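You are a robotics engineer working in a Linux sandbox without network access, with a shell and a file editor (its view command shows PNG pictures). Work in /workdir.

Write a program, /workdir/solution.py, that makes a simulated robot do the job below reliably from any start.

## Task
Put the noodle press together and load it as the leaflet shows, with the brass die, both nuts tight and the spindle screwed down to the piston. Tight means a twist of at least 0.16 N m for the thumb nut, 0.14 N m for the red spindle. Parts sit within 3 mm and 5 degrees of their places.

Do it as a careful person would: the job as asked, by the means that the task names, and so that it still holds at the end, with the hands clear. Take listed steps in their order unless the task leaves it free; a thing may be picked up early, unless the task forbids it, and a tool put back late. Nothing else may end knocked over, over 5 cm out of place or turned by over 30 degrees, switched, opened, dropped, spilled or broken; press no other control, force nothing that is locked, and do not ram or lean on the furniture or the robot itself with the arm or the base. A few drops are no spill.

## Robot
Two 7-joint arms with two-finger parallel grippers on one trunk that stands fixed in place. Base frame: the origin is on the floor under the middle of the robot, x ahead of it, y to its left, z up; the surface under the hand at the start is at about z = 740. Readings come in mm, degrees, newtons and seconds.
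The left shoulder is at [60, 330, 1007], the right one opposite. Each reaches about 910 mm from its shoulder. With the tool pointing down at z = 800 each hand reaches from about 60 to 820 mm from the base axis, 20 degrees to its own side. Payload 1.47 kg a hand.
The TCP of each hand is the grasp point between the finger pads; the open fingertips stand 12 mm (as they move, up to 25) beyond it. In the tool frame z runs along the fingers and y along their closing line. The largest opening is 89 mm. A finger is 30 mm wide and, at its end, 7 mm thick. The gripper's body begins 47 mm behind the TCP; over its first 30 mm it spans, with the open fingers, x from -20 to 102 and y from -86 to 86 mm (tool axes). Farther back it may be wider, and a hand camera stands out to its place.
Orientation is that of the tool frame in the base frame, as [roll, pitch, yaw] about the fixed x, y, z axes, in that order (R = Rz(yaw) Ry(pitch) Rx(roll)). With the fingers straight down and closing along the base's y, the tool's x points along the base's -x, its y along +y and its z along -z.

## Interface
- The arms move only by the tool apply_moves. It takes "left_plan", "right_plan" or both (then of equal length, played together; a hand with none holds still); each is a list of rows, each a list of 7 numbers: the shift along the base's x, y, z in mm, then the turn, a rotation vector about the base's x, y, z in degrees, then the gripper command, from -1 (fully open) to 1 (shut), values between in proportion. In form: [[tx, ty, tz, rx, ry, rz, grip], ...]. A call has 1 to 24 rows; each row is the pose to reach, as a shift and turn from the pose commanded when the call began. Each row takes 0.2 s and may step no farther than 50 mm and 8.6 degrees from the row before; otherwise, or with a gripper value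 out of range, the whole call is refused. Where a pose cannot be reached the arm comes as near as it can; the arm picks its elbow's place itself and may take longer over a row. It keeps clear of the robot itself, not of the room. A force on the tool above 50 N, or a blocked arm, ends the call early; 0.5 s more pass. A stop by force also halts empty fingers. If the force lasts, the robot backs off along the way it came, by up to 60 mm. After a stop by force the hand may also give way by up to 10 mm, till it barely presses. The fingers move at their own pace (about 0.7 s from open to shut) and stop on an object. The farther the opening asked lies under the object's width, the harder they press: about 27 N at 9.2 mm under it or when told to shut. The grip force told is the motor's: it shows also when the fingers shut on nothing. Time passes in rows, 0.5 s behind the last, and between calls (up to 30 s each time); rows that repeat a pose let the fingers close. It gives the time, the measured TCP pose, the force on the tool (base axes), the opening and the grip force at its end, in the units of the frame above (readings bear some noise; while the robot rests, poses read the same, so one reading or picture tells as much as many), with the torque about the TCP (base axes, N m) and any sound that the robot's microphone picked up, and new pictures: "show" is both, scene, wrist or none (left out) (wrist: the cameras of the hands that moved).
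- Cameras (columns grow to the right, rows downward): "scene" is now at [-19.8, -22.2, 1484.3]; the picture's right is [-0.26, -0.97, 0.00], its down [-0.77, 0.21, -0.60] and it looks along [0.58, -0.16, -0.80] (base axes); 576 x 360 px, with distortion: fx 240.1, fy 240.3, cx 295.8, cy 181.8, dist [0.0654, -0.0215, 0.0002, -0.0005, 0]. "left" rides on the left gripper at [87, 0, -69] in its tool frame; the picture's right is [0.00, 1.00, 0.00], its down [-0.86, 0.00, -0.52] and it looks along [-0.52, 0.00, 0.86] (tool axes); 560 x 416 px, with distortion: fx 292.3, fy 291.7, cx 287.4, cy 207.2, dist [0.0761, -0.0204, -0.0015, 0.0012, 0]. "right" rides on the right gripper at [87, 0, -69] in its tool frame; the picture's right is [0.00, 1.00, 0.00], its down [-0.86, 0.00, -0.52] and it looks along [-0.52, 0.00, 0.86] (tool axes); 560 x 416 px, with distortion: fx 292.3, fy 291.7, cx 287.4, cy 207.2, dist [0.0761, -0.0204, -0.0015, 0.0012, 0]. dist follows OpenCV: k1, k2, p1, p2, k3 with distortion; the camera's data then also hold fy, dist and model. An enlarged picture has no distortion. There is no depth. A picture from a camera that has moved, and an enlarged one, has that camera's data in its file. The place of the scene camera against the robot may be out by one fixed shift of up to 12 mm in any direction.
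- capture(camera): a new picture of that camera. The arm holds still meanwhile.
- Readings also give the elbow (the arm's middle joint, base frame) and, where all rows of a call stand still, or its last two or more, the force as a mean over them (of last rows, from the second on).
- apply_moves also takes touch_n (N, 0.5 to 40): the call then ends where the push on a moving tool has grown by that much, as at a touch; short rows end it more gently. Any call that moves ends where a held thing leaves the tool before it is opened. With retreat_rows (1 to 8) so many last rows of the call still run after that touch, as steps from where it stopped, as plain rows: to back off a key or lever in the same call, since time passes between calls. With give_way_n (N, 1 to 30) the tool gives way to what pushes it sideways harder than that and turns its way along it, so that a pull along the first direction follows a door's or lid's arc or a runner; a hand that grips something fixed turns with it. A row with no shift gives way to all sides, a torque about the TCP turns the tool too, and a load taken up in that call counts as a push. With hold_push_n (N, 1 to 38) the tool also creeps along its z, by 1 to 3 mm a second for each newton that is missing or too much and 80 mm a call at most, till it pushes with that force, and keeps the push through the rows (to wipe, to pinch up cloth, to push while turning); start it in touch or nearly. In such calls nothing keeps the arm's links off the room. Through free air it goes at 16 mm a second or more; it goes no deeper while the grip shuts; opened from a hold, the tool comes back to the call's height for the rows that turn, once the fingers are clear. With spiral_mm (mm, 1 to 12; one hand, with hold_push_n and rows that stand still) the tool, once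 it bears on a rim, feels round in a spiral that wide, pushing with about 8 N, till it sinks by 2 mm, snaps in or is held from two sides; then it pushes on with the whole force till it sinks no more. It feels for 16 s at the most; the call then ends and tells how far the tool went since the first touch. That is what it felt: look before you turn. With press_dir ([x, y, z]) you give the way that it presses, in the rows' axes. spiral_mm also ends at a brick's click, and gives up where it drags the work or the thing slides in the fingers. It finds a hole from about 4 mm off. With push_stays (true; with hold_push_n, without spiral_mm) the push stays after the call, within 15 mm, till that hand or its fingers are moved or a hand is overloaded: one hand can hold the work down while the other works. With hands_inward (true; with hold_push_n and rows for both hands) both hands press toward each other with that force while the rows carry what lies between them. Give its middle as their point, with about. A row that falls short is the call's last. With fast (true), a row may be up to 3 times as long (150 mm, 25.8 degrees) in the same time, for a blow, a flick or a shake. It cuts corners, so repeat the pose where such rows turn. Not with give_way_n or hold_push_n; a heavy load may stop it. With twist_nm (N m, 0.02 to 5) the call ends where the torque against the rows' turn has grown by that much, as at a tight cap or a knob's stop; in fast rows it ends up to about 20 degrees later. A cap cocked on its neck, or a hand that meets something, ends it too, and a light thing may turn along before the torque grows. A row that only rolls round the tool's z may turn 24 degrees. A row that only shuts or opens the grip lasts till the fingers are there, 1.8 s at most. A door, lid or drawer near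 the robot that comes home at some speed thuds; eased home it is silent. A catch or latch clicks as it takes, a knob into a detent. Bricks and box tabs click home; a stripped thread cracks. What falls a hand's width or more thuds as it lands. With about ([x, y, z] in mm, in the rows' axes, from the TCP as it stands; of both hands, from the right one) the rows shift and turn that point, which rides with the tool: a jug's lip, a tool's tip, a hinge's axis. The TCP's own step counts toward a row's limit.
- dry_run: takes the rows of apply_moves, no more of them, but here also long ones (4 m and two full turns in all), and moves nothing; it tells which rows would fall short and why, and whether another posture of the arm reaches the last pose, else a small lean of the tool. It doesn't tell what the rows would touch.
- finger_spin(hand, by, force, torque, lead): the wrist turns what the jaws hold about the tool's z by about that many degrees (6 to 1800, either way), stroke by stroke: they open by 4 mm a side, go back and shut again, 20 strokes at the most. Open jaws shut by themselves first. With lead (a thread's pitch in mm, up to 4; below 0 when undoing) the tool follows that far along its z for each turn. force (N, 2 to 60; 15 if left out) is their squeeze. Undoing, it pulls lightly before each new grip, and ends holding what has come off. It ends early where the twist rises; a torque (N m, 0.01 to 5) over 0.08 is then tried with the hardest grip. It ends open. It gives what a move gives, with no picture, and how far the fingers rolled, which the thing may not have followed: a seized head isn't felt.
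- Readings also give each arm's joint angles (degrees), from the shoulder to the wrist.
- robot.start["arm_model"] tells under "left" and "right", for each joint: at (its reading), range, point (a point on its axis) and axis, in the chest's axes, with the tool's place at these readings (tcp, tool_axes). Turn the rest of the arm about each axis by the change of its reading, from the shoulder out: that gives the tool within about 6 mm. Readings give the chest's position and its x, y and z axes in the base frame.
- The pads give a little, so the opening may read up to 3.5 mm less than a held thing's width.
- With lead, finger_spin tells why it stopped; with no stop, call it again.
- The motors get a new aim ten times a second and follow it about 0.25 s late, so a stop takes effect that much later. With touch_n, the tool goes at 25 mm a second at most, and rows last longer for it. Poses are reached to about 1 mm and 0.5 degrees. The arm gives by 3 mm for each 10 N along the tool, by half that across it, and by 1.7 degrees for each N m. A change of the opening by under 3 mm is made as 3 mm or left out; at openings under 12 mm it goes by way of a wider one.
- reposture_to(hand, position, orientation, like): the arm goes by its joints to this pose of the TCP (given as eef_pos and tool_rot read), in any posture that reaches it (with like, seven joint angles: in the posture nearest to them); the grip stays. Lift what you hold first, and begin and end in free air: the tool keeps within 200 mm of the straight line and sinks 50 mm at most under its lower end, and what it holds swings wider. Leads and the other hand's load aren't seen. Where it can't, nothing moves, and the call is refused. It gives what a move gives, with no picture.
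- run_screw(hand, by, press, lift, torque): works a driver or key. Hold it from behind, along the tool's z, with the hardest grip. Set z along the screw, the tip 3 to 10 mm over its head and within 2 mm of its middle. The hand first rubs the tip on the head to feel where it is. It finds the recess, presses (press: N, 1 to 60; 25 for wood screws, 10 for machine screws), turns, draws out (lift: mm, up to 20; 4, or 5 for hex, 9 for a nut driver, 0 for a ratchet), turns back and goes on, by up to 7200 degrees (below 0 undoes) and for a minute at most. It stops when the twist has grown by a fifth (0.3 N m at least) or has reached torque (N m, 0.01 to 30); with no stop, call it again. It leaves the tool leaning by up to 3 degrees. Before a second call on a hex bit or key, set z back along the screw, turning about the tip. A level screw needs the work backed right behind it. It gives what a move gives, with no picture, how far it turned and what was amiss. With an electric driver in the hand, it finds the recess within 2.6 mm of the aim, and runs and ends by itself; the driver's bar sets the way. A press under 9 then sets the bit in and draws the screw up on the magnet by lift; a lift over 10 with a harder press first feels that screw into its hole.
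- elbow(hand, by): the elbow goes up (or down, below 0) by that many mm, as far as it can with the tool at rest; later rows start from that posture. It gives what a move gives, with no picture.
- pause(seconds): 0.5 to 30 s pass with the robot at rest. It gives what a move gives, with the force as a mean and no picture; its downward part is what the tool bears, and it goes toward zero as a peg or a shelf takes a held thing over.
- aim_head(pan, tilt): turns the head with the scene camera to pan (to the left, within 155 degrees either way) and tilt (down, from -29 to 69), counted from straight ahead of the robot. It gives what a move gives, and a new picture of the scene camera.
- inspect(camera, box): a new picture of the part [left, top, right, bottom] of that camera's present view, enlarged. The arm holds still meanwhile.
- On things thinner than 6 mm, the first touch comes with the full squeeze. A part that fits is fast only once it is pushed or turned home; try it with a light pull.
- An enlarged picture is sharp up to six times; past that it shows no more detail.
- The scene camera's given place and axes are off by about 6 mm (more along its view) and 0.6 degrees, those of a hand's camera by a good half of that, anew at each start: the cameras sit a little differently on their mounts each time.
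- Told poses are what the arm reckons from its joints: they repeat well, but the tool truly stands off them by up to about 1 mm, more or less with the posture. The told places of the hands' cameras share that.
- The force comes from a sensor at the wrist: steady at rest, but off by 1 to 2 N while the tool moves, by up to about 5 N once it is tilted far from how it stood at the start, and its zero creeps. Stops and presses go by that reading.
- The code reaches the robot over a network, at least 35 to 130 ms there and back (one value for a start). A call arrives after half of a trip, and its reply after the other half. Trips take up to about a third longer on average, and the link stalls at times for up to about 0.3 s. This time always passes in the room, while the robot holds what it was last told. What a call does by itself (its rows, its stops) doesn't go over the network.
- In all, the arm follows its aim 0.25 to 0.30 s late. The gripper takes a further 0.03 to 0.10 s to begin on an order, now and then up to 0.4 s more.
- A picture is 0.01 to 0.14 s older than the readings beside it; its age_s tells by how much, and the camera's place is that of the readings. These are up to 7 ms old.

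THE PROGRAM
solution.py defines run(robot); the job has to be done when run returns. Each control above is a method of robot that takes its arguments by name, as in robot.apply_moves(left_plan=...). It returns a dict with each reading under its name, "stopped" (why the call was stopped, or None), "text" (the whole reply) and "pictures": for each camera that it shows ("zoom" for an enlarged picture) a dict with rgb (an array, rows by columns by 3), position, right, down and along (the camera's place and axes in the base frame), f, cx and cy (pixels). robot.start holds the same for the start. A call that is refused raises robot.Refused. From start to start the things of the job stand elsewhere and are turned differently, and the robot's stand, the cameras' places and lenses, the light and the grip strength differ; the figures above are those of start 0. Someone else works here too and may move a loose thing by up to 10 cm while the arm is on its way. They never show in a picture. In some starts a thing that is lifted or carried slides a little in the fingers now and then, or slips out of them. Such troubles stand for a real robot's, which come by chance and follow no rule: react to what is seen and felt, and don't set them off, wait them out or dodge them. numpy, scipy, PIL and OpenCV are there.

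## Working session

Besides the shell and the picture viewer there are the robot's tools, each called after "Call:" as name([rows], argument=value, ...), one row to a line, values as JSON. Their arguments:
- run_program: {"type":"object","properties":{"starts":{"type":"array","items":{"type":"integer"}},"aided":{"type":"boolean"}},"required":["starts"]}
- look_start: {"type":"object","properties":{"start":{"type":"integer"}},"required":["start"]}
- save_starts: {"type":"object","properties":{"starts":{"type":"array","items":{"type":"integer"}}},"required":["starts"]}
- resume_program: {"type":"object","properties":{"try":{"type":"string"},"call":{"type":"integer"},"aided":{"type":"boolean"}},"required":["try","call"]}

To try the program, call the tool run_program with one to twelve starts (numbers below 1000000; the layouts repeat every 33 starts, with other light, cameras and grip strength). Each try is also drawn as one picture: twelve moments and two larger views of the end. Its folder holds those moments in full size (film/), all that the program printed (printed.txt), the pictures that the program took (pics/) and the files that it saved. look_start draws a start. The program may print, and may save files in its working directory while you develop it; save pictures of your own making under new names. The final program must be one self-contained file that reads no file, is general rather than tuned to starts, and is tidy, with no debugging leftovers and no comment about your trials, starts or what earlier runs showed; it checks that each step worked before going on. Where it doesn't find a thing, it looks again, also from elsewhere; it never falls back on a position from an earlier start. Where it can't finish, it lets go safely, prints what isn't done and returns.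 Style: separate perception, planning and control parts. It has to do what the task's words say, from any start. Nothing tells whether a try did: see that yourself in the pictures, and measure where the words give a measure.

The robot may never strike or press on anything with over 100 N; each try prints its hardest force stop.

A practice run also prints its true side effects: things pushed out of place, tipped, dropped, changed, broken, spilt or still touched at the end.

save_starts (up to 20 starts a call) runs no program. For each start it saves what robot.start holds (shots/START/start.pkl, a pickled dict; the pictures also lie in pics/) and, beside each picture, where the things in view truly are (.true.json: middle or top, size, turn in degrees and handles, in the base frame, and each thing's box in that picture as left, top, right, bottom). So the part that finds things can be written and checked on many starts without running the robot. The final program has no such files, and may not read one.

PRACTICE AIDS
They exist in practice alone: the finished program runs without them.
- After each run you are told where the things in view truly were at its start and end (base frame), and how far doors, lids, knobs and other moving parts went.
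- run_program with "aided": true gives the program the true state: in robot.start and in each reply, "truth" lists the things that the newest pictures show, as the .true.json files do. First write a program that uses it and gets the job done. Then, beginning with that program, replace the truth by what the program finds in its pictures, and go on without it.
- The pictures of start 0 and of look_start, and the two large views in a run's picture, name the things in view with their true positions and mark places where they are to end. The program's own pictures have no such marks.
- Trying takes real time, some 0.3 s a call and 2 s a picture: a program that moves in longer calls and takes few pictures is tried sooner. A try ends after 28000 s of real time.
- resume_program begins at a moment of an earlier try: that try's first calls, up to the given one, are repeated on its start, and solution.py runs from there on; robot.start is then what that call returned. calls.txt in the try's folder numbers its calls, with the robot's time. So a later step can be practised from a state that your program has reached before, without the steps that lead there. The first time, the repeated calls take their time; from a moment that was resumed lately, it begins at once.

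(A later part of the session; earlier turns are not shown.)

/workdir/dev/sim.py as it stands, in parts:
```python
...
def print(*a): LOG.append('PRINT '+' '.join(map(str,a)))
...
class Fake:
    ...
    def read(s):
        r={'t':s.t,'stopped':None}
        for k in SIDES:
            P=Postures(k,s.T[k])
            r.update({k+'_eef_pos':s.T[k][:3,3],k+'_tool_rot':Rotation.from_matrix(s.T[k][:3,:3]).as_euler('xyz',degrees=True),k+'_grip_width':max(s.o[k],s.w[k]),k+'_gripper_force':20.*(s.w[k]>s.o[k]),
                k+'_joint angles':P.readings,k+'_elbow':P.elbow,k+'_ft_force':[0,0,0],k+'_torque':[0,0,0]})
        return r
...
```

```bash
cd /workdir && sed -n 275,395p src/5_job.py; wc -l runs/039_start23/calls.txt; head -5 runs/039_start23/calls.txt | cut -c1-250
```

```text
        """Sees how the load sits in the fingers, among things that may partly hide it; gives how far it has slid."""
        held = hand.held
        if held.shape is DOUGH:
            held.shape = model_dough(hand.opening / 39.4)
        view, hidden_by = hand.picture(held.skin, 16), hider(among, hand.fingers)
        seen = fit_held(view, held, hand.tool, hand.opening, hidden_by)
        show(view, [seen], "load", hidden_by)
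        trace("load", hand.tool[:3, :3].T @ (seen.centre - held.centre), hand.tool[:3, :3].T @ rotation_vector(seen.frame[:3, :3] @ held.frame[:3, :3].T), round(seen.score, 2), 'depth', grip_depth(Thing(seen.shape, inverse(hand.tool) @ seen.frame), hand.opening))
        if seen.score < 0.35:
            raise Trouble(f"the {held.shape.name} isn't seen in the {hand.side} hand")
        hand.load.frame = inverse(hand.tool) @ seen.frame
        return max(length(seen.centre - held.centre), angle_between(seen.frame[:3, 2], held.frame[:3, 2]))

    def present_holds(self, hand, frame, rise, **wishes):
        """The holds at a frame with the grip that a hand has on its load."""
        grip = Grip(inverse(hand.load.frame), hand.opening, 0, None)
        return Holds(self.scene, hand.load.shape, frame, Z * rise, grips=[grip], **CARE[-1], **wishes)

    def lay_down(self, hand, frame=None):
        """Sets the load on the table, at a given frame or wherever that is easiest."""
        shape = hand.load.shape
        frames = [frame] if frame is not None else [
            each for tilt in shape.tilts for each in free_spots(self.scene, shape, tilt, (), 5, hand.held.centre)]
        for choice in (frames, [as_it_hangs(hand.side, hand.load, hand.opening, each) for each in frames]):
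            ways = [self.present_holds(hand, each, LIFT).best(hand.side, 0) for each in choice]
            ways = [(cost + length(each[:3, 3] - hand.held.centre) / 60 + 3 * (abs(lean(each) - shape.tilts[0]) > 10),
                     each) for cost, each in ways if np.isfinite(cost)]
            if ways:
                break
        else:
            raise Trouble(f"there is no place to lay the {shape.name} down")
        frame = min(ways, key=lambda way: way[0])[1]
        self.go(hand, shifted(frame, Z * LIFT) @ inverse(hand.load.frame))
        self.measure_load(hand)
        tool = frame @ inverse(hand.load.frame)
        hand.straight(shifted(tool, Z * 15))
        doubt = 0.0 if shape is DOUGH else 60.0
        hand.feel_down(tool[2, 3] - doubt, (doubt,))
        self.scene.things.append(Thing(shape, frame))
        hand.let_go()

    def hand_over(self, giver, plan):
        """Passes the load to the other hand."""
        taker, grip = self.hands[other_side(giver.side)], plan.put.grip
        self.go(giver, plan.meeting @ inverse(giver.load.frame))
        self.measure_load(giver)
        self.go(taker, backed(giver.held.frame @ plan.second, HOVER), roomy_opening(grip.width))
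        view = taker.picture(giver.held.skin, 12)
        seen = fit_thing([view], giver.held, (1.5, 1.5, 1.5, 1, 1, 1), hider([], giver.fingers))
        show(view, [seen], "handover")
        trace("handover", seen.centre - giver.held.centre, seen.score)
        seen.frame = seen.frame @ plan.second @ inverse(grip.frame)
        taker.close_on(seen.shape, seen.frame @ grip.frame, grip.width)
        taker.load = Thing(seen.shape, inverse(taker.tool) @ seen.frame)
        giver.let_go()
        self.park(giver)
        self.measure_load(taker)
        return taker

    def fetch(self, step):
        """Gets a step's part into a hand that can put it."""
        for hand in self.hands.values():
            if hand.load is not None:
                self.measure_load(hand)
                if self.failed_puts < 2:
                    return hand
                self.lay_down(hand)
        self.find(step.shape)
        for _ in range(5):
            thing, plan, lift = self.choose(step)
            if isinstance(plan, Carry):
                return self.pick(thing, plan, lift)
            if isinstance(plan, Handover):
                return self.hand_over(self.pick(thing, plan.take, lift), plan)
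            if isinstance(plan, Relay):
                self.lay_down(self.pick(thing, plan.take, lift), plan.take.frames[1])
            else:
                self.reach_for(thing, plan.take).drag(thing.frame @ plan.take.grip.frame, plan.shift, 6.0)
                thing.frame = shifted(thing.frame, plan.shift)
        raise Trouble(f"the {step.shape.name} doesn't come to lie well")

    def holds_for(self, scene, thing, step, care):
        """The holds for taking a loose thing, and those for putting it in a scene."""
        seat, rise = self.seat_of(step, step.fall), self.rise_for(step)
        lift = LIFT if thing.lies_on_table else max(LIFT, seat[2, 3] + rise - thing.frame[2, 3])
        return (Holds(self.scene, thing.shape, thing.frame, Z * lift, [thing], **care).shun(self.tries),
                Holds(scene, thing.shape, seat, Z * rise, [thing], **care, **self.wishes_for(step)))

    def choose(self, step):
        """The loose thing to take for a step, the plan for it, and the shift that lifts it."""
        seat = self.seat_of(step)[:3, 3]
        things = sorted(self.loose(step.shape), key=lambda thing: length(thing.centre - seat) + 10 * lean(thing.frame))
        for care, thing in itertools.product(CARE, things):
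            picks, puts = self.holds_for(self.scene, thing, step, care)
            plan = plan_fetch(self.scene, picks, puts) or care is CARE[-1] and plan_drag_nearer(self.scene, thing)
            if plan:
                return thing, plan, picks.shift
        self.forget(things[0])
        raise Trouble(f"no hand can bring the {step.shape.name} to its place")

    def bring_forward(self, step):
        """Moves a step's part to a free spot, if it couldn't be taken any more once the press has grown."""
        built = [Thing(earlier.shape, self.seat_of(earlier)) for earlier in STEPS[:STEPS.index(step)]]
        for hand in self.hands.values():
            if hand.load is not None:
                self.lay_down(hand)
        self.find(step.shape, 1 + sum(thing.shape is step.shape for thing in built))
        later = self.scene.adding(*built)
        for thing in self.loose(step.shape):
            if self.homes or np.isinf(cost_to_take(later, thing, slack=-0.3)):
                self.make_way(thing)
                for care in CARE:
                    picks, puts = self.holds_for(later, thing, step, care)
                    plan = best_carries([picks]) and plan_relay(self.scene.adding(*self.homes), picks, puts)
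                    trace("forward", thing.shape.name, care, plan and plan.cost)
                    if plan:
                        self.lay_down(self.pick(thing, plan.take, picks.shift), plan.take.frames[1])
                        break
                self.put_stand_back()

    def make_way(self, thing):
669 runs/039_start23/calls.txt
1 5.4 s apply_moves
2 7.5 s apply_moves
3 8.9 s reposture_to
4 14.3 s apply_moves
5 16.7 s apply_moves
```

```bash
cd /workdir && cat dev/mk.py && cat dev/x1.py && python3 dev/mk.py dev/x1.py && wc -l solution.py
```

```text
import sys,glob,base64
s=''.join(open(f).read() for f in sorted(glob.glob('/workdir/src/[0-9]_*.py')))+open('/workdir/dev/hooks.py').read()
if len(sys.argv)>2: s+='\nSTATE=pickle.loads(base64.b64decode(%r))\n'%base64.b64encode(open(sys.argv[2],'rb').read()).decode()
s+=open(sys.argv[1]).read()
compile(s,'solution.py','exec'); open('/workdir/solution.py','w').write(s)
_run=run
def run(robot):
    t0=time.time()
    try: _run(robot)
    except Exception: print(traceback.format_exc()[-700:])
    print('real %.0f cpu %.0f'%(time.time()-t0,time.process_time()))
2880 solution.py
```

Call:
run_program(starts=[23,30], aided=true)

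```text
start 23: the program ran to its end; ended at 1225 s after 660 calls; force stops 0; side effects: none; picture: runs/040_start23/film.png
truly, at the start (base frame, mm): noodle press stand middle [585.0, 157.0, 847.0], turned -74.0 degrees; noodle dish middle [437.0, 333.0, 759.0], turned -74.0 degrees; wooden cradle middle [582.0, 455.0, 748.0], turned -85.0 degrees; brass die middle [447.0, 197.0, 750.0], turned -26.0 degrees; steel barrel middle [451.0, 82.0, 775.0], turned 24.0 degrees; rice dough middle [741.0, 119.0, 766.0], turned -168.0 degrees; piston middle [549.0, -356.0, 757.0], turned 122.0 degrees; cross bar middle [632.0, -152.0, 749.0], turned 108.0 degrees; thumb nut middle [735.0, -239.0, 748.0], turned -43.0 degrees; thumb nut middle [791.0, 167.0, 748.0], turned 8.0 degrees; red spindle middle [850.0, -262.0, 756.0], turned -57.0 degrees; dough board middle [548.0, -222.0, 742.0], turned -79.0 degrees; spindle rest middle [722.0, -174.0, 755.0], turned -79.0 degrees; slotted steel die middle [404.0, 514.0, 750.0], turned -79.0 degrees
truly, at the end (base frame, mm): noodle press stand middle [585.0, 157.0, 847.0], turned -74.0 degrees; noodle dish middle [585.0, 156.0, 783.0], turned -155.0 degrees; wooden cradle middle [585.0, 157.0, 824.0], turned 106.0 degrees; brass die middle [585.0, 157.0, 834.0], turned -80.0 degrees; steel barrel middle [585.0, 157.0, 874.0], turned 25.0 degrees; rice dough middle [586.0, 157.0, 863.0], turned -166.0 degrees; piston middle [585.0, 157.0, 907.0], turned -123.0 degrees; cross bar middle [585.0, 157.0, 936.0], turned 106.0 degrees; thumb nut middle [607.0, 80.0, 950.0], turned -109.0 degrees; thumb nut middle [562.0, 234.0, 950.0], turned -27.0 degrees; red spindle middle [584.0, 157.0, 957.0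], turned -133.0 degrees
setback: the fingers met something on their way to the brass die
setback: the brass die lies differently than seen before
the thumb nut is tight at 0.35 N m
the thumb nut is tight at 0.30 N m
setback: the spindle lies differently than seen before
setback: the spindle lies differently than seen before
the spindle is tight at 0.35 N m
the press is put together and loaded
real 2351 cpu 113

start 30: the program ran to its end; ended at 1272 s after 679 calls; force stops 0; side effects: none; picture: runs/040_start30/film.png
truly, at the start (base frame, mm): noodle press stand middle [558.0, 143.0, 847.0], turned -174.0 degrees; noodle dish middle [345.0, 239.0, 759.0], turned -10.0 degrees; wooden cradle middle [584.0, 342.0, 748.0], turned 87.0 degrees; brass die middle [425.0, 374.0, 750.0], turned 82.0 degrees; steel barrel middle [405.0, -111.0, 775.0], turned 54.0 degrees; rice dough middle [348.0, 45.0, 766.0], turned 116.0 degrees; piston middle [378.0, -197.0, 757.0], turned -85.0 degrees; cross bar middle [504.0, -117.0, 749.0], turned 112.0 degrees; thumb nut middle [450.0, 35.0, 748.0], turned 73.0 degrees; thumb nut middle [420.0, -24.0, 748.0], turned -175.0 degrees; red spindle middle [705.0, -84.0, 756.0], turned -169.0 degrees; dough board middle [432.0, -279.0, 742.0], turned -88.0 degrees; spindle rest middle [611.0, -259.0, 755.0], turned -88.0 degrees; slotted steel die middle [407.0, 471.0, 750.0], turned -88.0 degrees
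truly, at the end (base frame, mm): noodle press stand middle [558.0, 144.0, 847.0], turned -174.0 degrees; noodle dish middle [557.0, 144.0, 783.0], turned 58.0 degrees; wooden cradle middle [558.0, 144.0, 824.0], turned 6.0 degrees; brass die middle [558.0, 143.0, 834.0], turned 53.0 degrees; steel barrel middle [558.0, 143.0, 872.0], turned 72.0 degrees; rice dough middle [558.0, 141.0, 863.0], turned 140.0 degrees; piston middle [559.0, 143.0, 907.0], turned -36.0 degrees; cross bar middle [559.0, 144.0, 936.0], turned -174.0 degrees; thumb nut middle [638.0, 152.0, 950.0], turned 136.0 degrees; thumb nut middle [478.0, 135.0, 950.0], turned -151.0 degrees; red spindle middle [559.0, 144.0, 957.0], turned 45.0 degrees
setback: the barrel slid in the fingers and is taken anew
setback: the piston slipped in the left hand
setback: the fingers didn't close on the piston
setback: the piston lies differently than seen before
setback: the cross bar slipped in the left hand
the thumb nut is tight at 0.29 N m
the thumb nut is tight at 0.31 N m
the spindle is tight at 0.31 N m
the press is put together and loaded
real 2453 cpu 128
```

```bash
cd /workdir && cp dev/sol_039.py solution.py && cat dev/hooks.py && grep -n -i "barrel" runs/040_start23/log.txt | grep -v " J " | cut -c1-220 | head -40
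```

```text
# ---- development hooks ----
import os,time,pickle,base64,traceback,zlib
np.set_printoptions(precision=2,suppress=True,linewidth=200)
_D={'n':0,'rig':None}
def _f(a):
    if isinstance(a,(float,np.floating)): return '%.2f'%a
    return str(a).replace('np.float64','').replace('array','')
def trace(*a):
    r=_D['rig']
    with open('log.txt','a') as f: _print('[%d %.0fs]'%(_D.get('calls',0),r.readings['t'] if r else 0),*map(_f,a),file=f)
_print=print
def print(*a): trace('PRINT',*a); _print(*a)
def show(view,things,tag,hidden_by=None):
    im=((view.rgb/255.)**.8*255).astype(np.uint8)[...,::-1].copy()
    for t in things:
        h=hidden_by
        if h is not None and getattr(h,'__name__','')=='before': h=h(t)
        s=EdgeSearch(view,t.shape,inverse(view.camera)@t.frame,1,h)
        if len(s.points):
            for p in s.start: cv2.circle(im,tuple(np.round(p*16).astype(int)),10,(0,255,0),-1,cv2.LINE_AA,4)
    if _D.get('last_truth') and tag in('look','placed','thread','load'):
        for t in things:
            c=[q for q in _D['last_truth'] if t.shape.name.split()[-1] in q['name'] and 'board' not in q['name'] and 'rest' not in q['name']]
            if c: q=min(c,key=lambda q:length(t.centre-q['centre'])); trace('      err',t.centre-q['centre'])
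    if _D.get('job') and _D['job'].scene:
        j=_D['job']; pickle.dump(dict(state(j),truth=_D.get('last_truth'),png=cv2.imencode('.png',view.rgb)[1],cam=(view.camera,view.f,*view.centre),shown=[(t.shape.name,t.frame) for t in things],tools={s:(h.tool,h.opening) for s,h in j.hands.items()}),open('v%03d_%s.pkl'%(_D['n']+1,tag),'wb'))
    _D['n']+=1; cv2.putText(im,'%d %s c%d'%(_D['n'],tag,_D.get('calls',0)),(4,14),0,.5,(0,255,255)); cv2.imwrite('v%03d_%s.jpg'%(_D['n'],tag),im)
_call=Rig.call
def _logged(self,name,**k):
    _D['rig']=self; r=_call(self,name,**k); _D['calls']=_D.get('calls',0)+1
    if r.get('stopped') and 'asked' not in r['stopped']: trace('STOP',name,r['stopped'])
    if _D.get('joints',1) and name in('apply_moves','reposture_to','elbow'):
        for s,h in self.hands.items():
            if s+'_plan' in k or k.get('hand')==s:
                P=Postures(s,h.tool); dv=h.joints-P.readings
                if np.abs(dv).max()>_D.get('joints',30): trace('   J',s[0],np.round(stance_of(s,h.tool)),'q',np.round(h.joints),'nat',np.round(P.readings),'elbow',np.round(h._reading('elbow')),np.round(P.elbow))
    if name=='inspect' and r.get('truth'): _D['last_truth']=r['truth']
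    return r
Rig.call=_logged
SHAPES={s.name:s for s in ON_TABLE+[LEAFLET,TABLE]}
def state(job):
    th=lambda t:(t.shape.name,t.frame)
    st=dict(table=th(job.scene.table),things=[th(t) for t in job.scene.things],press=[job.scene.things.index(t) for t in job.press],head=job.rig.head_error,pending=job.pending and job.scene.things.index(job.pending),last_seen=job.last_seen,
        hands={s:(h.asked,h.load and th(h.load),h.camera_error) for s,h in job.hands.items()},calls=_D.get('calls',0),
        lens={c:dict(f=p['f'],cx=p['cx'],cy=p['cy'],shape=np.shape(p['rgb'])) for c,p in job.rig.robot.start['pictures'].items()})
    return st
def dump(job,tag):
    if not job.scene: return
    pickle.dump(state(job),open('state_c%d.pkl'%_D.get('calls',0),'wb')); trace('== step',tag)
_init=Job.__init__
def _init2(self,robot): _init(self,robot); _D['job']=self
Job.__init__=_init2
def restore(job,st):
    th=lambda t:Thing(SHAPES[t[0]],t[1])
    job.scene=Scene(th(st['table']),[th(t) for t in st['things']]); job.press=[job.scene.things[i] for i in st['press']]; job.rig.head_error=st['head']
    for s,(a,l,e) in st['hands'].items(): h=job.hands[s]; h.asked=a; h.load=l and th(l); h.camera_error=e
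    job.rig.robot.start['pictures']={c:dict(p,rgb=np.zeros(p['shape'],np.uint8)) for c,p in st['lens'].items()}
    job.pending=st.get('pending') and job.scene.things[st['pending']]; job.last_seen=st.get('last_seen')
    _D['calls']=st['calls']; job.rig.aim_head()
18:[40 80s]    found barrel [450.22  82.3  774.92] 0 0.69 1.93 0.62
99:[122 242s] plans barrel [('Carry', (1.6), 'left', (0, 0, 0))]
100:[125 249s] look barrel (([-0.34,  0.59,  0.17]), 0.83, 2.1, 0.63, 0.0)
102:[130 256s] closed barrel 47.50 25.6 push [ 0.4  0.2 -0. ]
113:[144 273s] placed barrel [-0.51 -0.19  0.72] 0.10 0.86
```

```bash
cd /workdir && sed -n 85,175p runs/040_start23/log.txt | grep -v " J " | cut -c1-200
```

```text
[107 222s] closed brass die 56.50 26.1 push [0.3 0.  0.2]
[109 224s]       err [-1.36 -0.13  0.75]
[109 224s] load [ 0.27 -0.02 -0.65] [-0.04 -0.32  0.  ] 0.80 depth 10.00
[112 231s]       err [-1.09  0.24  0.77]
[112 231s] load [-0.08  0.07  0.76] [ 0.25 -0.32 -0.02] 0.79 depth 9.00
[113 231s] press [ 0.2   0.41 -0.42] 0.43 0.47
[117 238s] lower left 0.41
[118 238s]       err [-0.41  0.4   0.96]
[118 238s] load [ 0.02 -0.45 -0.59] [ 0.07 -0.21 -0.  ] 0.78 depth 10.00
[118 238s] inserted 1.00
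[121 242s] press [0.25 0.14 0.88] -0.53 0.55
[122 242s] placed brass die [0.03 0.15 0.33] 0.35 0.84
[122 242s]       err [-0.41  0.12  1.17]
[122 242s] == step 3
[122 242s] plans barrel [('Carry', (1.6), 'left', (0, 0, 0))]
[125 249s] look barrel (([-0.34,  0.59,  0.17]), 0.83, 2.1, 0.63, 0.0)
[125 249s]       err [-1.12  0.89  0.09]
[130 256s] closed barrel 47.50 25.6 push [ 0.4  0.2 -0. ]
[132 258s]       err [-0.6   0.23  0.42]
[132 258s] load [ 0.26 -0.2  -0.73] [-0.08 -0.28  0.  ] 0.77 depth 15.00
[134 263s]       err [-0.9  -0.2   0.22]
[134 263s] load [-0.08 -0.03  0.2 ] [-0.01  0.1   0.  ] 0.79 depth 15.00
[135 263s] press [-0.2  -0.2  -0.66] 0.09 0.56
[139 269s] lower left 0.75
[140 269s]       err [-1.2  -0.2   0.57]
[140 269s] load [-0.16 -0.02  0.05] [ 0.12  0.44 -0.  ] 0.86 depth 15.00
[140 269s] inserted 0.70
[143 273s] press [ 0.03  0.14 -0.36] -0.04 0.54
[144 273s] placed barrel [-0.51 -0.19  0.72] 0.10 0.86
[144 273s]       err [-1.18 -0.37  0.23]
[144 273s] == step 4
[144 273s] plans dough [('Carry', (4.7), 'left', (0, -10, 0))]
[146 278s] look dough (([-0.26, -0.67,  0.7 ]), 0.86, 2.07, 0.38, 0.0)
[146 278s]       err [-0.39 -0.04  0.09]
[151 286s] STOP apply_moves stopped in row 2 (left hand): the held thing left the tool; the commanded pose is now the measured one
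[151 286s] closed dough 36.40 3.2 push [-0.3  0.1  0.5]
[153 288s]       err [-0.41  0.26 -0.52]
[153 288s] load [-0.32  0.54  1.27] [-0.43  0.24 -0.01] 0.84 depth 10.00
[155 293s]       err [-0.3   0.11  0.02]
[155 293s] load [-0.09  0.14  0.55] [-0.12  0.28  0.08] 0.82 depth 10.00
[156 293s] press [-0.06 -0.05  0.03] 0.02 0.56
[160 302s] lower left -3.14
[161 302s]       err [-0.85 -0.57 -0.41]
[161 302s] load [ 0.41  0.05 -0.23] [-0.11  0.47  0.09] 0.75 depth 10.00
[161 302s] inserted -2.84
[164 306s] press [-0.42 -0.07  0.08] 0.01 0.55
[165 306s] placed dough [ 0.15 -1.57 -0.04] 0.66 0.94
[165 306s]       err [-1.36 -0.68 -0.53]
[165 306s] == step 5
[165 306s] plans piston [('Carry', (4.9), 'right', (0, -15, 0))]
[169 315s] look piston (([-0.3 , -0.19,  0.03]), 0.81, 2.37, 0.86, 0.0)
[169 315s]       err [ 0.16 -0.86 -0.36]
[174 322s] closed piston 17.60 25.8 push [-0.  -0.1  0. ]
[176 324s]       err [ 0.48 -1.58  0.59]
[176 324s] load [ 0.08 -0.02 -0.24] [0.16 1.88 0.04] 0.75 depth 12.00
[179 334s]       err [ 1.64 -0.02  1.2 ]
[179 334s] load [0.61 0.08 1.45] [0.1  0.57 0.02] 0.70 depth 11.00
[180 334s] press [ 2.2  -0.49 -0.4 ] -0.32 0.55
[184 340s] lower left 10.29
[185 341s]    ease 9.50 [ 0.1  0.2 -0.5] [-0.    0.02 -0.01]
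[186 342s]    ease 9.30 [0.2 0.3 3.1] [-0.05  0.03 -0.  ]
[187 343s]    ease 9.30 [-0.4 -0.5  4.3] [-0.04  0.06 -0.01]
[188 344s]    ease 8.00 [-0.2 -0.6  4.9] [-0.04  0.06  0.  ]
[189 345s]    ease 7.20 [-0.5 -0.9  5.6] [-0.05  0.06  0.  ]
[190 346s]    ease 5.50 [-0.2 -0.9  5.9] [-0.1   0.07  0.  ]
[191 347s]    ease 3.50 [-0.5 -0.9  5.5] [-0.05  0.04  0.  ]
[192 348s]    ease 2.50 [-0.7 -0.9  6.7] [-0.02 -0.01 -0.01]
[193 349s]    ease 0.30 [-0.5 -0.4  6. ] [-0.12  0.07 -0.01]
[195 350s]       err [ 2.95 -0.06 -0.25]
[195 350s] load [1.   0.23 1.21] [-0.22  2.05 -0.04] 0.63 depth 10.00
[195 350s] inserted -1.06
[198 354s] press [-0.32  0.01 -0.03] -0.04 0.58
[199 354s] placed piston [0.49 0.   0.65] 0.67 0.88
[199 354s]       err [ 0.92 -0.29 -0.57]
[199 354s] == step 6
[199 354s] plans cross bar [('Carry', (6.0), 'left', (0, -15, 0))]
[202 364s] look cross bar (([-0.66,  0.63,  0.15]), 0.62, 1.84, 0.58, 0.0)
[202 364s]       err [-1.24  0.56 -0.27]
[207 372s] closed cross bar 28.10 25.6 push [-1.1  1.1  1.6]
[209 374s]       err [-1.19  0.15 -0.06]
[209 374s] load [ 0.23 -0.17  0.35] [ 0.01 -0.37 -0.13] 0.72 depth 10.50
[209 374s] lookout cross bar [-80.   0.  50.] [0.02 1.  ]
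[212 381s]       err [-0.21  0.66 -0.95]
[212 381s] load [-0.55 -0.02  0.5 ] [-0.07 -0.01 -0.21] 0.70 depth 10.00
[213 381s] press [-2.06  0.85  0.16] 0.21 0.49
[219 390s]    dip -0.10 [ 0.11 -0.2  -0.2 ] [ 0.03 -0.   -0.  ]
[220 393s] lower left -0.56
[221 393s]       err [-0.11  0.13 -0.81]
[221 393s] load [ 0.71 -0.14 -0.47] [-0.04 -0.54 -0.  ] 0.76 depth 11.00
[221 393s] inserted 0.05
[224 397s] press [ 0.01 -0.32 -0.05] -0.06 0.56
```

```bash
cd /workdir && cat > dev/zt.py <<'E'
import pickle,glob,sys,numpy as np
names=sys.argv[2].split(',')
for f in sorted(glob.glob('runs/%s/v*.pkl'%sys.argv[1])):
    d=pickle.load(open(f,'rb'))
    t=d.get('truth') or []
    out=[]
    for n in names:
        q=[x for x in t if n in x['name'] and 'board' not in x['name'] and 'rest' not in x['name']]
        out.append('%s %s'%(n,np.round(q[0]['centre'],1).tolist()) if q else n+' -')
    print(f.split('/')[-1],d['calls'],' | '.join(out))
E
python3 dev/zt.py 040_start23 "barrel,piston,rice dough,brass" | tail -48; python3 - <<'E'
import pickle,glob
d=pickle.load(open(sorted(glob.glob('/workdir/runs/040_start23/v*.pkl'))[-1],'rb'))
for q in d['truth']: print(q)
E
```

```text
v041_look.pkl 169 barrel [586.0, 157.0, 872.0] | piston [549.0, -356.0, 757.0] | rice dough [587.0, 158.0, 863.0] | brass [585.0, 157.0, 834.0]
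v042_load.pkl 176 barrel [586.0, 157.0, 872.0] | piston [549.0, -356.0, 797.0] | rice dough [587.0, 158.0, 863.0] | brass [585.0, 157.0, 834.0]
v043_load.pkl 179 barrel [586.0, 157.0, 872.0] | piston [583.0, 157.0, 935.0] | rice dough [587.0, 158.0, 863.0] | brass [585.0, 157.0, 834.0]
v044_press.pkl 180 barrel [586.0, 157.0, 872.0] | piston [583.0, 157.0, 935.0] | rice dough [587.0, 158.0, 863.0] | brass [585.0, 157.0, 834.0]
v045_load.pkl 195 barrel [585.0, 157.0, 872.0] | piston [585.0, 158.0, 905.0] | rice dough [586.0, 157.0, 862.0] | brass [585.0, 157.0, 834.0]
v046_press.pkl 198 barrel [585.0, 157.0, 874.0] | piston [585.0, 157.0, 907.0] | rice dough [586.0, 157.0, 863.0] | brass [585.0, 157.0, 834.0]
v047_placed.pkl 199 barrel [585.0, 157.0, 874.0] | piston [585.0, 157.0, 907.0] | rice dough [586.0, 157.0, 863.0] | brass [585.0, 157.0, 834.0]
v048_look.pkl 202 barrel [585.0, 157.0, 874.0] | piston [585.0, 157.0, 907.0] | rice dough [586.0, 157.0, 863.0] | brass [585.0, 157.0, 834.0]
v049_load.pkl 209 barrel [585.0, 157.0, 874.0] | piston [585.0, 157.0, 907.0] | rice dough [586.0, 157.0, 863.0] | brass [585.0, 157.0, 834.0]
v050_load.pkl 212 barrel [585.0, 157.0, 874.0] | piston [585.0, 157.0, 907.0] | rice dough [586.0, 157.0, 863.0] | brass [585.0, 157.0, 834.0]
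v051_press.pkl 213 barrel [585.0, 157.0, 874.0] | piston [585.0, 157.0, 907.0] | rice dough [586.0, 157.0, 863.0] | brass [585.0, 157.0, 834.0]
v052_load.pkl 221 barrel [585.0, 157.0, 874.0] | piston [585.0, 157.0, 907.0] | rice dough [586.0, 157.0, 863.0] | brass [585.0, 157.0, 834.0]
v053_press.pkl 224 barrel [585.0, 157.0, 874.0] | piston [585.0, 157.0, 907.0] | rice dough [586.0, 157.0, 863.0] | brass [585.0, 157.0, 834.0]
v054_placed.pkl 225 barrel [585.0, 157.0, 874.0] | piston [585.0, 157.0, 907.0] | rice dough [586.0, 157.0, 863.0] | brass [585.0, 157.0, 834.0]
v055_look.pkl 227 barrel [585.0, 157.0, 874.0] | piston [585.0, 157.0, 907.0] | rice dough [586.0, 157.0, 863.0] | brass [585.0, 157.0, 834.0]
v056_load.pkl 234 barrel [585.0, 157.0, 874.0] | piston [585.0, 157.0, 907.0] | rice dough [586.0, 157.0, 863.0] | brass [585.0, 157.0, 834.0]
v057_load.pkl 237 barrel [585.0, 157.0, 874.0] | piston [585.0, 157.0, 907.0] | rice dough [586.0, 157.0, 863.0] | brass [585.0, 157.0, 834.0]
v058_press.pkl 238 barrel [585.0, 157.0, 874.0] | piston [585.0, 157.0, 907.0] | rice dough [586.0, 157.0, 863.0] | brass [585.0, 157.0, 834.0]
v059_load.pkl 243 barrel [585.0, 157.0, 874.0] | piston [585.0, 157.0, 907.0] | rice dough [586.0, 157.0, 863.0] | brass [585.0, 157.0, 834.0]
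v060_press.pkl 260 barrel [585.0, 157.0, 874.0] | piston [585.0, 157.0, 907.0] | rice dough [586.0, 157.0, 863.0] | brass [585.0, 157.0, 834.0]
v061_thread.pkl 261 barrel [585.0, 157.0, 874.0] | piston [585.0, 157.0, 907.0] | rice dough [586.0, 157.0, 863.0] | brass [585.0, 157.0, 834.0]
v062_press.pkl 367 barrel [585.0, 157.0, 874.0] | piston [585.0, 157.0, 907.0] | rice dough [586.0, 157.0, 863.0] | brass [585.0, 157.0, 834.0]
v063_placed.pkl 368 barrel [585.0, 157.0, 874.0] | piston [585.0, 157.0, 907.0] | rice dough [586.0, 157.0, 863.0] | brass [585.0, 157.0, 834.0]
v064_look.pkl 371 barrel [585.0, 157.0, 874.0] | piston [585.0, 157.0, 907.0] | rice dough [586.0, 157.0, 863.0] | brass [585.0, 157.0, 834.0]
v065_load.pkl 378 barrel [585.0, 157.0, 874.0] | piston [585.0, 157.0, 907.0] | rice dough [586.0, 157.0, 863.0] | brass [585.0, 157.0, 834.0]
v066_load.pkl 381 barrel [585.0, 157.0, 874.0] | piston [585.0, 157.0, 907.0] | rice dough [586.0, 157.0, 863.0] | brass [585.0, 157.0, 834.0]
v067_press.pkl 382 barrel [585.0, 157.0, 874.0] | piston [585.0, 157.0, 907.0] | rice dough [586.0, 157.0, 863.0] | brass [585.0, 157.0, 834.0]
v068_load.pkl 387 barrel [585.0, 157.0, 874.0] | piston [585.0, 157.0, 907.0] | rice dough [586.0, 157.0, 863.0] | brass [585.0, 157.0, 834.0]
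v069_press.pkl 400 barrel [585.0, 157.0, 874.0] | piston [585.0, 157.0, 907.0] | rice dough [586.0, 157.0, 863.0] | brass [585.0, 157.0, 834.0]
v070_thread.pkl 401 barrel [585.0, 157.0, 874.0] | piston [585.0, 157.0, 907.0] | rice dough [586.0, 157.0, 863.0] | brass [585.0, 157.0, 834.0]
v071_press.pkl 518 barrel [585.0, 157.0, 874.0] | piston [585.0, 157.0, 907.0] | rice dough [586.0, 157.0, 863.0] | brass [585.0, 157.0, 834.0]
v072_placed.pkl 519 barrel [585.0, 157.0, 874.0] | piston [585.0, 157.0, 907.0] | rice dough [586.0, 157.0, 863.0] | brass [585.0, 157.0, 834.0]
v073_look.pkl 522 barrel [585.0, 157.0, 874.0] | piston [585.0, 157.0, 907.0] | rice dough [586.0, 157.0, 863.0] | brass [585.0, 157.0, 834.0]
v074_look.pkl 525 barrel [585.0, 157.0, 874.0] | piston [585.0, 157.0, 907.0] | rice dough [586.0, 157.0, 863.0] | brass [585.0, 157.0, 834.0]
v075_look.pkl 527 barrel [585.0, 157.0, 874.0] | piston [585.0, 157.0, 907.0] | rice dough [586.0, 157.0, 863.0] | brass [585.0, 157.0, 834.0]
v076_search.pkl 528 barrel [585.0, 157.0, 874.0] | piston [585.0, 157.0, 907.0] | rice dough [586.0, 157.0, 863.0] | brass [585.0, 157.0, 834.0]
v077_suspect.pkl 529 barrel [585.0, 157.0, 874.0] | piston [585.0, 157.0, 907.0] | rice dough [586.0, 157.0, 863.0] | brass [585.0, 157.0, 834.0]
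v078_suspect.pkl 530 barrel [585.0, 157.0, 874.0] | piston [585.0, 157.0, 907.0] | rice dough [586.0, 157.0, 863.0] | brass [585.0, 157.0, 834.0]
v079_load.pkl 537 barrel [585.0, 157.0, 874.0] | piston [585.0, 157.0, 907.0] | rice dough [586.0, 157.0, 863.0] | brass [585.0, 157.0, 834.0]
v080_load.pkl 541 barrel [585.0, 157.0, 874.0] | piston [585.0, 157.0, 907.0] | rice dough [586.0, 157.0, 863.0] | brass [585.0, 157.0, 834.0]
v081_press.pkl 542 barrel [585.0, 157.0, 874.0] | piston [585.0, 157.0, 907.0] | rice dough [586.0, 157.0, 863.0] | brass [585.0, 157.0, 834.0]
v082_load.pkl 554 barrel [585.0, 157.0, 874.0] | piston [585.0, 157.0, 907.0] | rice dough [586.0, 157.0, 863.0] | brass [585.0, 157.0, 834.0]
v083_load.pkl 557 barrel [585.0, 157.0, 874.0] | piston [585.0, 157.0, 907.0] | rice dough [586.0, 157.0, 863.0] | brass [585.0, 157.0, 834.0]
v084_load.pkl 559 barrel [585.0, 157.0, 874.0] | piston [585.0, 157.0, 907.0] | rice dough [586.0, 157.0, 863.0] | brass [585.0, 157.0, 834.0]
v085_press.pkl 577 barrel [585.0, 157.0, 874.0] | piston [585.0, 157.0, 907.0] | rice dough [586.0, 157.0, 863.0] | brass [585.0, 157.0, 834.0]
v086_thread.pkl 578 barrel [585.0, 157.0, 874.0] | piston [585.0, 157.0, 907.0] | rice dough [586.0, 157.0, 863.0] | brass [585.0, 157.0, 834.0]
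v087_press.pkl 658 barrel [585.0, 157.0, 874.0] | piston [585.0, 157.0, 907.0] | rice dough [586.0, 157.0, 863.0] | brass [585.0, 157.0, 834.0]
v088_placed.pkl 659 barrel [585.0, 157.0, 874.0] | piston [585.0, 157.0, 907.0] | rice dough [586.0, 157.0, 863.0] | brass [585.0, 157.0, 834.0]
{'name': 'noodle press stand', 'centre': [585.0, 157.0, 847.0], 'size': [220.0, 120.0, 215.0], 'yaw': -74.0, 'tilt': 0, 'foot_top_z': [740.0, 955.0]}
{'name': 'noodle dish', 'centre': [585.0, 156.0, 783.0], 'size': [91.0, 91.0, 38.0], 'yaw': -155.0, 'tilt': 0, 'foot_top_z': [764.0, 802.0]}
{'name': 'wooden cradle', 'centre': [585.0, 157.0, 824.0], 'size': [196.0, 76.0, 16.0], 'yaw': 106.0, 'tilt': 0, 'foot_top_z': [816.0, 832.0]}
{'name': 'brass die', 'centre': [585.0, 157.0, 834.0], 'size': [57.0, 57.0, 20.0], 'yaw': -80.0, 'tilt': 0, 'foot_top_z': [824.0, 844.0]}
{'name': 'steel barrel', 'centre': [585.0, 157.0, 874.0], 'size': [48.0, 48.0, 70.0], 'yaw': 25.0, 'tilt': 1, 'foot_top_z': [838.0, 909.0]}
{'name': 'rice dough', 'centre': [586.0, 157.0, 863.0], 'size': [39.0, 39.0, 53.0], 'yaw': -166.0, 'tilt': 0, 'foot_top_z': [837.0, 890.0]}
{'name': 'piston', 'centre': [585.0, 157.0, 907.0], 'size': [42.0, 42.0, 34.0], 'yaw': -123.0, 'tilt': 0, 'foot_top_z': [890.0, 924.0]}
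{'name': 'cross bar', 'centre': [585.0, 157.0, 936.0], 'size': [192.0, 28.0, 17.0], 'yaw': 106.0, 'tilt': 0, 'foot_top_z': [928.0, 945.0]}
{'name': 'thumb nut', 'centre': [607.0, 80.0, 950.0], 'size': [30.0, 30.0, 17.0], 'yaw': -109.0, 'tilt': 0, 'foot_top_z': [942.0, 959.0]}
{'name': 'thumb nut', 'centre': [562.0, 234.0, 950.0], 'size': [30.0, 30.0, 17.0], 'yaw': -27.0, 'tilt': 0, 'foot_top_z': [942.0, 959.0]}
{'name': 'red spindle', 'centre': [584.0, 157.0, 957.0], 'size': [47.0, 47.0, 65.0], 'yaw': -133.0, 'tilt': 0, 'foot_top_z': [925.0, 990.0]}
{'name': 'noodle press leaflet', 'centre': [820.0, 451.0, 873.0], 'size': [420.0, 193.0, 265.0], 'yaw': -96.0, 'tilt': 0, 'foot_top_z': [740.0, 1005.0]}
```

```bash
cd /workdir && cat > dev/zp.py <<'E'
import pickle,glob,sys,re,numpy as np
for run in sorted(sum((glob.glob('runs/%s_start*'%r) for r in sys.argv[1:]),[])):
    try: log=open(run+'/log.txt').read().split('\n')
    except: continue
    idx=[i for i,l in enumerate(log) if 'placed piston' in l]
    if not idx: continue
    i=idx[-1]; j=max(k for k in range(i) if 'inserted' in log[k])
    c=int(re.match(r'\[(\d+)',log[j]).group(1)); c2=int(re.match(r'\[(\d+)',log[i]).group(1))
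    k0=max(k for k in range(j) if 'closed piston' in log[k])
    ease=[re.sub(r'\s+',' ',l) for l in log[k0:j] if 'ease' in l]
    es=['%s:%s'%(l.split('ease ')[1].split()[0],l.split('[')[2].split(']')[0].split()[-1]) for l in ease]
    Z={}
    for f in sorted(glob.glob(run+'/v*.pkl')):
        d=pickle.load(open(f,'rb')); t=d.get('truth') or []
        g=lambda n:[x['centre'][2] for x in t if x['name']==n]
        Z[d['calls']]=g('steel barrel')+g('piston')+g('rice dough')
    pl=[l for l in log[:j] if 'plans piston' in l][-1].split('plans piston')[1][:45]
    print(run[5:],log[j].split(']')[1],'held',Z.get(c),'after',Z.get(c2),'end',Z[max(Z)],pl,' '.join(es[-5:]))
E
python3 dev/zp.py 03? 040
```

```text
034_start14  inserted 0.42 held [872.0, 907.0, 863.0] after [872.0, 907.0, 863.0] end [872.0, 907.0, 863.0]  [('Carry', (3.4), 'right', (0, 5, 0))] 5.90:3.4 4.90:4.4 3.40:4.4 1.30:4. -0.20:4.7
034_start34  inserted 0.91 held [872.0, 906.0, 863.0] after [872.0, 907.0, 863.0] end [872.0, 907.0, 863.0]  [('Carry', (3.7), 'right', (0, -5, 0))] 5.90:4.6 4.70:4.5 3.30:4.6 1.30:4.8 -0.30:5.3
034_start38  inserted 0.13 held [872.0, 907.0, 863.0] after [872.0, 907.0, 863.0] end [872.0, 907.0, 863.0]  [('Carry', (3.2), 'left', (0, 0, 180))] 
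034_start42  inserted -0.25 held [872.0, 907.0, 863.0] after [872.0, 907.0, 863.0] end [872.0, 907.0, 863.0]  [('Carry', (8.0), 'right', (0, -30, 0))] 4.90:1.8 4.10:3.4 2.80:3. 1.20:3. 0.00:3.7
034_start43  inserted -0.69 held [872.0, 906.0, 863.0] after [872.0, 906.0, 863.0] end [873.0, 907.0, 863.0]  [('Carry', (4.9), 'right', (0, -15, 0))] 5.70:6.8 3.90:7.1 2.30:7.1 1.20:7.4 0.10:7.3
034_start45  inserted 1.19 held [872.0, 905.0, 862.0] after [872.0, 907.0, 863.0] end [872.0, 907.0, 863.0]  [('Carry', (4.8), 'right', (0, -15, 0))] 2.40:0.4 0.60:1.2
034_start46  inserted -1.04 held [872.0, 907.0, 863.0] after [872.0, 907.0, 863.0] end [872.0, 907.0, 863.0]  [('Carry', (3.4), 'right', (0, 0, 0))] 
034_start5  inserted -2.13 held [872.0, 905.0, 862.0] after [872.0, 907.0, 863.0] end [872.0, 907.0, 863.0]  [('Carry', (3.2), 'left', (0, 0, 0))] 
034_start51  inserted 1.10 held [872.0, 907.0, 863.0] after [872.0, 907.0, 863.0] end [872.0, 907.0, 863.0]  [('Carry', (3.2), 'right', (0, 0, 0))] 
034_start52  inserted 1.73 held [872.0, 907.0, 863.0] after [872.0, 907.0, 863.0] end [872.0, 907.0, 863.0]  [('Carry', (4.1), 'right', (0, -10, 0))] 5.70:3.6 4.90:4.1 3.80:4.4 2.20:4.9 0.30:4.7
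034_start9  inserted -0.22 held [872.0, 907.0, 863.0] after [872.0, 907.0, 863.0] end [872.0, 907.0, 863.0]  [('Carry', (8.1), 'right', (0, -30, 0))] 4.30:2.8 3.50:3.3 2.20:3.5 0.80:3.5 -0.30:3.1
037_start13  inserted -0.34 held [872.0, 906.0, 863.0] after [872.0, 907.0, 863.0] end [872.0, 907.0, 863.0]  [('Carry', (3.1), 'right', (0, 0, 0))] 
037_start16  inserted -0.86 held [872.0, 907.0, 863.0] after [872.0, 907.0, 863.0] end [872.0, 907.0, 863.0]  [('Carry', (3.1), 'right', (0, 0, 0))] 
037_start18  inserted -0.26 held [872.0, 907.0, 863.0] after [872.0, 907.0, 863.0] end [872.0, 907.0, 863.0]  [('Carry', (3.2), 'right', (0, 0, 0))] 7.00:4.2 5.40:5.2 3.50:5.1 1.70:4.9 -0.00:5.5
037_start33  inserted -0.41 held [872.0, 907.0, 863.0] after [872.0, 907.0, 863.0] end [872.0, 907.0, 863.0]  [('Carry', (3.6), 'left', (0, 0, 0))] 6.00:3.9 4.60:3.9 3.00:4.6 1.20:4.4 -0.10:4.3
037_start35  inserted -0.34 held [872.0, 907.0, 863.0] after [872.0, 907.0, 863.0] end [872.0, 907.0, 863.0]  [('Carry', (3.0), 'left', (0, 0, 180))] 
037_start44  inserted -0.66 held [872.0, 906.0, 863.0] after [872.0, 907.0, 863.0] end [872.0, 907.0, 863.0]  [('Carry', (3.7), 'left', (0, 0, 0))] 
037_start45  inserted -0.70 held [872.0, 906.0, 863.0] after [872.0, 907.0, 863.0] end [872.0, 907.0, 863.0]  [('Carry', (4.7), 'right', (0, -15, 0))] 0.20:2.3
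037_start46  inserted 0.51 held [872.0, 907.0, 863.0] after [872.0, 907.0, 863.0] end [872.0, 907.0, 863.0]  [('Carry', (3.1), 'right', (0, 0, 0))] 
037_start48  inserted -1.17 held [872.0, 906.0, 863.0] after [872.0, 907.0, 863.0] end [872.0, 907.0, 863.0]  [('Carry', (4.0), 'right', (0, 10, 0))] 5.70:5.6 4.20:6.3 2.50:6.4 0.70:6.4 -0.50:6.8
037_start7  inserted -0.24 held [872.0, 907.0, 863.0] after [872.0, 907.0, 863.0] end [872.0, 907.0, 863.0]  [('Carry', (3.3), 'left', (0, -5, 180))] 
037_start9  inserted -0.98 held [872.0, 905.0, 863.0] after [872.0, 907.0, 863.0] end [872.0, 907.0, 863.0]  [('Carry', (7.5), 'right', (0, -22, 0))] 4.90:3.1 3.70:3.6 2.50:3.4 0.80:4.1 -0.10:3.4
038_start37  inserted 0.31 held [872.0, 907.0, 863.0] after [872.0, 907.0, 863.0] end [872.0, 907.0, 863.0]  [('Carry', (3.1), 'right', (0, 0, 0))] 
038_start47  inserted -0.43 held [872.0, 907.0, 863.0] after [872.0, 907.0, 863.0] end [872.0, 907.0, 863.0]  [('Carry', (3.4), 'right', (0, 5, 0))] 4.50:1.4 3.50:2.9 1.00:2.8 -0.00:3.3
038_start49  inserted 0.64 held [872.0, 906.0, 863.0] after [872.0, 906.0, 863.0] end [872.0, 907.0, 863.0]  [('Carry', (3.1), 'right', (0, 0, 0))] 5.60:3.1 3.90:3.8 2.20:3.9 0.60:3.6 -0.30:4.6
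038_start50  inserted 1.33 held [872.0, 907.0, 863.0] after [872.0, 907.0, 863.0] end [872.0, 907.0, 863.0]  [('Carry', (4.0), 'left', (0, -5, 0))] 
038_start66  inserted 0.08 held [872.0, 906.0, 863.0] after [873.0, 907.0, 863.0] end [873.0, 907.0, 863.0]  [('Carry', (3.6), 'left', (0, 0, 0))] 5.40:4.9 4.30:5.9 3.10:5.7 1.00:5.3 -0.20:5.8
038_start67  inserted -0.80 held [872.0, 906.0, 863.0] after [873.0, 907.0, 863.0] end [873.0, 907.0, 863.0]  [('Carry', (3.7), 'right', (0, 5, 180))] 4.30:1.3 4.10:2.8 1.70:3.2 0.80:3. -0.90:3.3
038_start69  inserted 0.22 held [872.0, 907.0, 863.0] after [872.0, 907.0, 863.0] end [872.0, 907.0, 863.0]  [('Carry', (3.1), 'right', (0, 0, 0))] 
038_start71  inserted -0.10 held [872.0, 907.0, 863.0] after [872.0, 907.0, 863.0] end [872.0, 907.0, 863.0]  [('Carry', (3.2), 'left', (0, 0, 0))] 
038_start72  inserted -0.14 held [872.0, 907.0, 863.0] after [872.0, 907.0, 863.0] end [872.0, 907.0, 863.0]  [('Carry', (4.0), 'right', (0, -10, 0))] 
038_start74  inserted -0.27 held [872.0, 906.0, 863.0] after [872.0, 907.0, 863.0] end [872.0, 907.0, 863.0]  [('Carry', (3.1), 'right', (0, 0, 0))] 
038_start76  inserted -0.23 held [872.0, 906.0, 863.0] after [872.0, 907.0, 863.0] end [872.0, 907.0, 863.0]  [('Carry', (5.0), 'right', (0, -15, 0))] 
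038_start9  inserted 0.47 held [872.0, 905.0, 863.0] after [873.0, 907.0, 863.0] end [873.0, 907.0, 863.0]  [('Carry', (7.1), 'right', (0, 22, 180))] 5.20:3.6 3.50:3.6 1.50:3.7 0.60:3.6 -0.80:3.9
040_start23  inserted -1.06 held [872.0, 905.0, 862.0] after [874.0, 907.0, 863.0] end [874.0, 907.0, 863.0]  [('Carry', (4.9), 'right', (0, -15, 0))] 7.20:5.6 5.50:5.9 3.50:5.5 2.50:6.7 0.30:6.
040_start30  inserted 0.39 held [872.0, 907.0, 863.0] after [872.0, 907.0, 863.0] end [872.0, 907.0, 863.0]  [('Carry', (3.4), 'left', (0, 5, 180))] 
```

```bash
cd /workdir && awk '$2>1080' runs/039_start30/calls.txt | grep -v apply_moves | head -120 | tr '\n' ';'; echo; ls runs/039_start30/pics | tail -130 | grep png | tr '\n' ' '; cat mont.py; grep -n "spindle" runs/040_start30/log.txt | cut -c1-200
```

```text
621 1084.2 s inspect;622 1084.9 s inspect;624 1094.8 s reposture_to;625 1095.0 s inspect;626 1095.9 s inspect;627 1098.0 s inspect;634 1108.7 s inspect;638 1122.2 s inspect;639 1123.5 s inspect;651 1138.0 s inspect;654 1156.7 s inspect;663 1167.8 s inspect;672 1179.0 s inspect;686 1195.9 s inspect;688 1201.3 s inspect;689 1202.5 s inspect;702 1216.1 s inspect;705 1236.1 s inspect;712 1244.9 s inspect;719 1253.7 s inspect;730 1267.0 s inspect;733 1277.0 s inspect;739 1295.0 s reposture_to;740 1295.2 s inspect;747 1305.5 s inspect;751 1316.1 s inspect;752 1317.5 s inspect;764 1331.0 s inspect;767 1351.0 s inspect;776 1361.4 s inspect;793 1380.8 s inspect;805 1395.1 s inspect;807 1398.1 s inspect;808 1399.5 s inspect;818 1410.9 s inspect;821 1431.1 s inspect;828 1440.1 s inspect;836 1450.1 s inspect;848 1464.3 s inspect;851 1473.8 s inspect;857 1487.9 s reposture_to;858 1488.0 s inspect;865 1498.9 s inspect;869 1509.8 s inspect;870 1511.0 s inspect;875 1517.6 s inspect;887 1531.9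 s inspect;889 1534.9 s inspect;890 1536.0 s inspect;900 1547.9 s inspect;903 1567.7 s inspect;911 1576.7 s inspect;923 1590.5 s inspect;927 1600.9 s inspect;934 1618.6 s inspect;944 1646.4 s inspect;951 1657.9 s inspect;954 1665.8 s reposture_to;956 1668.0 s inspect;957 1669.0 s inspect;969 1683.2 s inspect;985 1709.6 s reposture_to;987 1712.9 s inspect;988 1714.5 s inspect;1067 1870.3 s inspect;1068 1871.8 s inspect;
334_zoom.png 342_zoom.png 360_zoom.png 361_zoom.png 471_zoom.png 472_zoom.png 476_zoom.png 483_zoom.png 486_zoom.png 487_zoom.png 496_zoom.png 514_zoom.png 515_zoom.png 671_zoom.png 672_zoom.png 675_zoom.png 676_zoom.png 677_zoom.png 684_zoom.png 688_zoom.png 689_zoom.png 701_zoom.png 705_zoom.png 714_zoom.png 723_zoom.png 737_zoom.png 739_zoom.png 740_zoom.png 753_zoom.png 757_zoom.png 764_zoom.png 771_zoom.png 782_zoom.png 785_zoom.png 792_zoom.png 800_zoom.png 804_zoom.png 805_zoom.png 817_zoom.png 820_zoom.png 829_zoom.png 847_zoom.png 859_zoom.png 861_zoom.png 862_zoom.png 872_zoom.png 875_zoom.png 882_zoom.png 891_zoom.png 903_zoom.png 906_zoom.png 913_zoom.png 920_zoom.png 924_zoom.png 925_zoom.png 930_zoom.png 943_zoom.png 945_zoom.png 946_zoom.png 956_zoom.png 959_zoom.png 967_zoom.png 979_zoom.png 984_zoom.png 991_zoom.png import sys
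from PIL import Image, ImageDraw
def mont(files,out,cols=2,scale=1.0,label=True):
    ims=[Image.open(f).convert('RGB') for f in files]
    ims=[i.resize((int(i.width*scale),int(i.height*scale)),Image.LANCZOS) for i in ims]
    w=max(i.width for i in ims);h=max(i.height for i in ims)
    rows=(len(ims)+cols-1)//cols
    M=Image.new('RGB',(w*cols,h*rows))
    for k,i in enumerate(ims):
        if label: ImageDraw.Draw(i).text((3,3),'/'.join(files[k].split('/')[-3:]),fill=(255,255,0))
        M.paste(i,((k%cols)*w,(k//cols)*h))
    M.save(out)
if __name__=='__main__':
    mont(sys.argv[4:],sys.argv[1],int(sys.argv[2]),float(sys.argv[3]))
13:[41 83s]    found spindle rest [ 610.86 -259.38  754.68] 0 0.86 2.29 0.84
23:[41 83s]    found spindle [706.9  -84.62 754.98] 73 0.51 1.53 0.69
310:[567 1044s] plans spindle [('Carry', (13.8), 'left', (0, -60, 180))]
311:[570 1055s] look spindle (([-2.32,  0.99,  1.79]), 0.5, 1.51, 0.51, 70.8)
315:[578 1068s] closed spindle 45.60 19.9 push [-0.1 -0.1  0. ]
318:[580 1070s] lookout spindle [-30.   0.   0.] [0.91 1.  ]
339:[613 1126s] closed spindle 46.80 20.1 push [-0.1 -0.2  0.1]
349:[676 1265s] PRINT the spindle is tight at 0.31 N m
351:[678 1265s] placed spindle [ 0.69  1.74 -0.14] 0.07 0.70
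```

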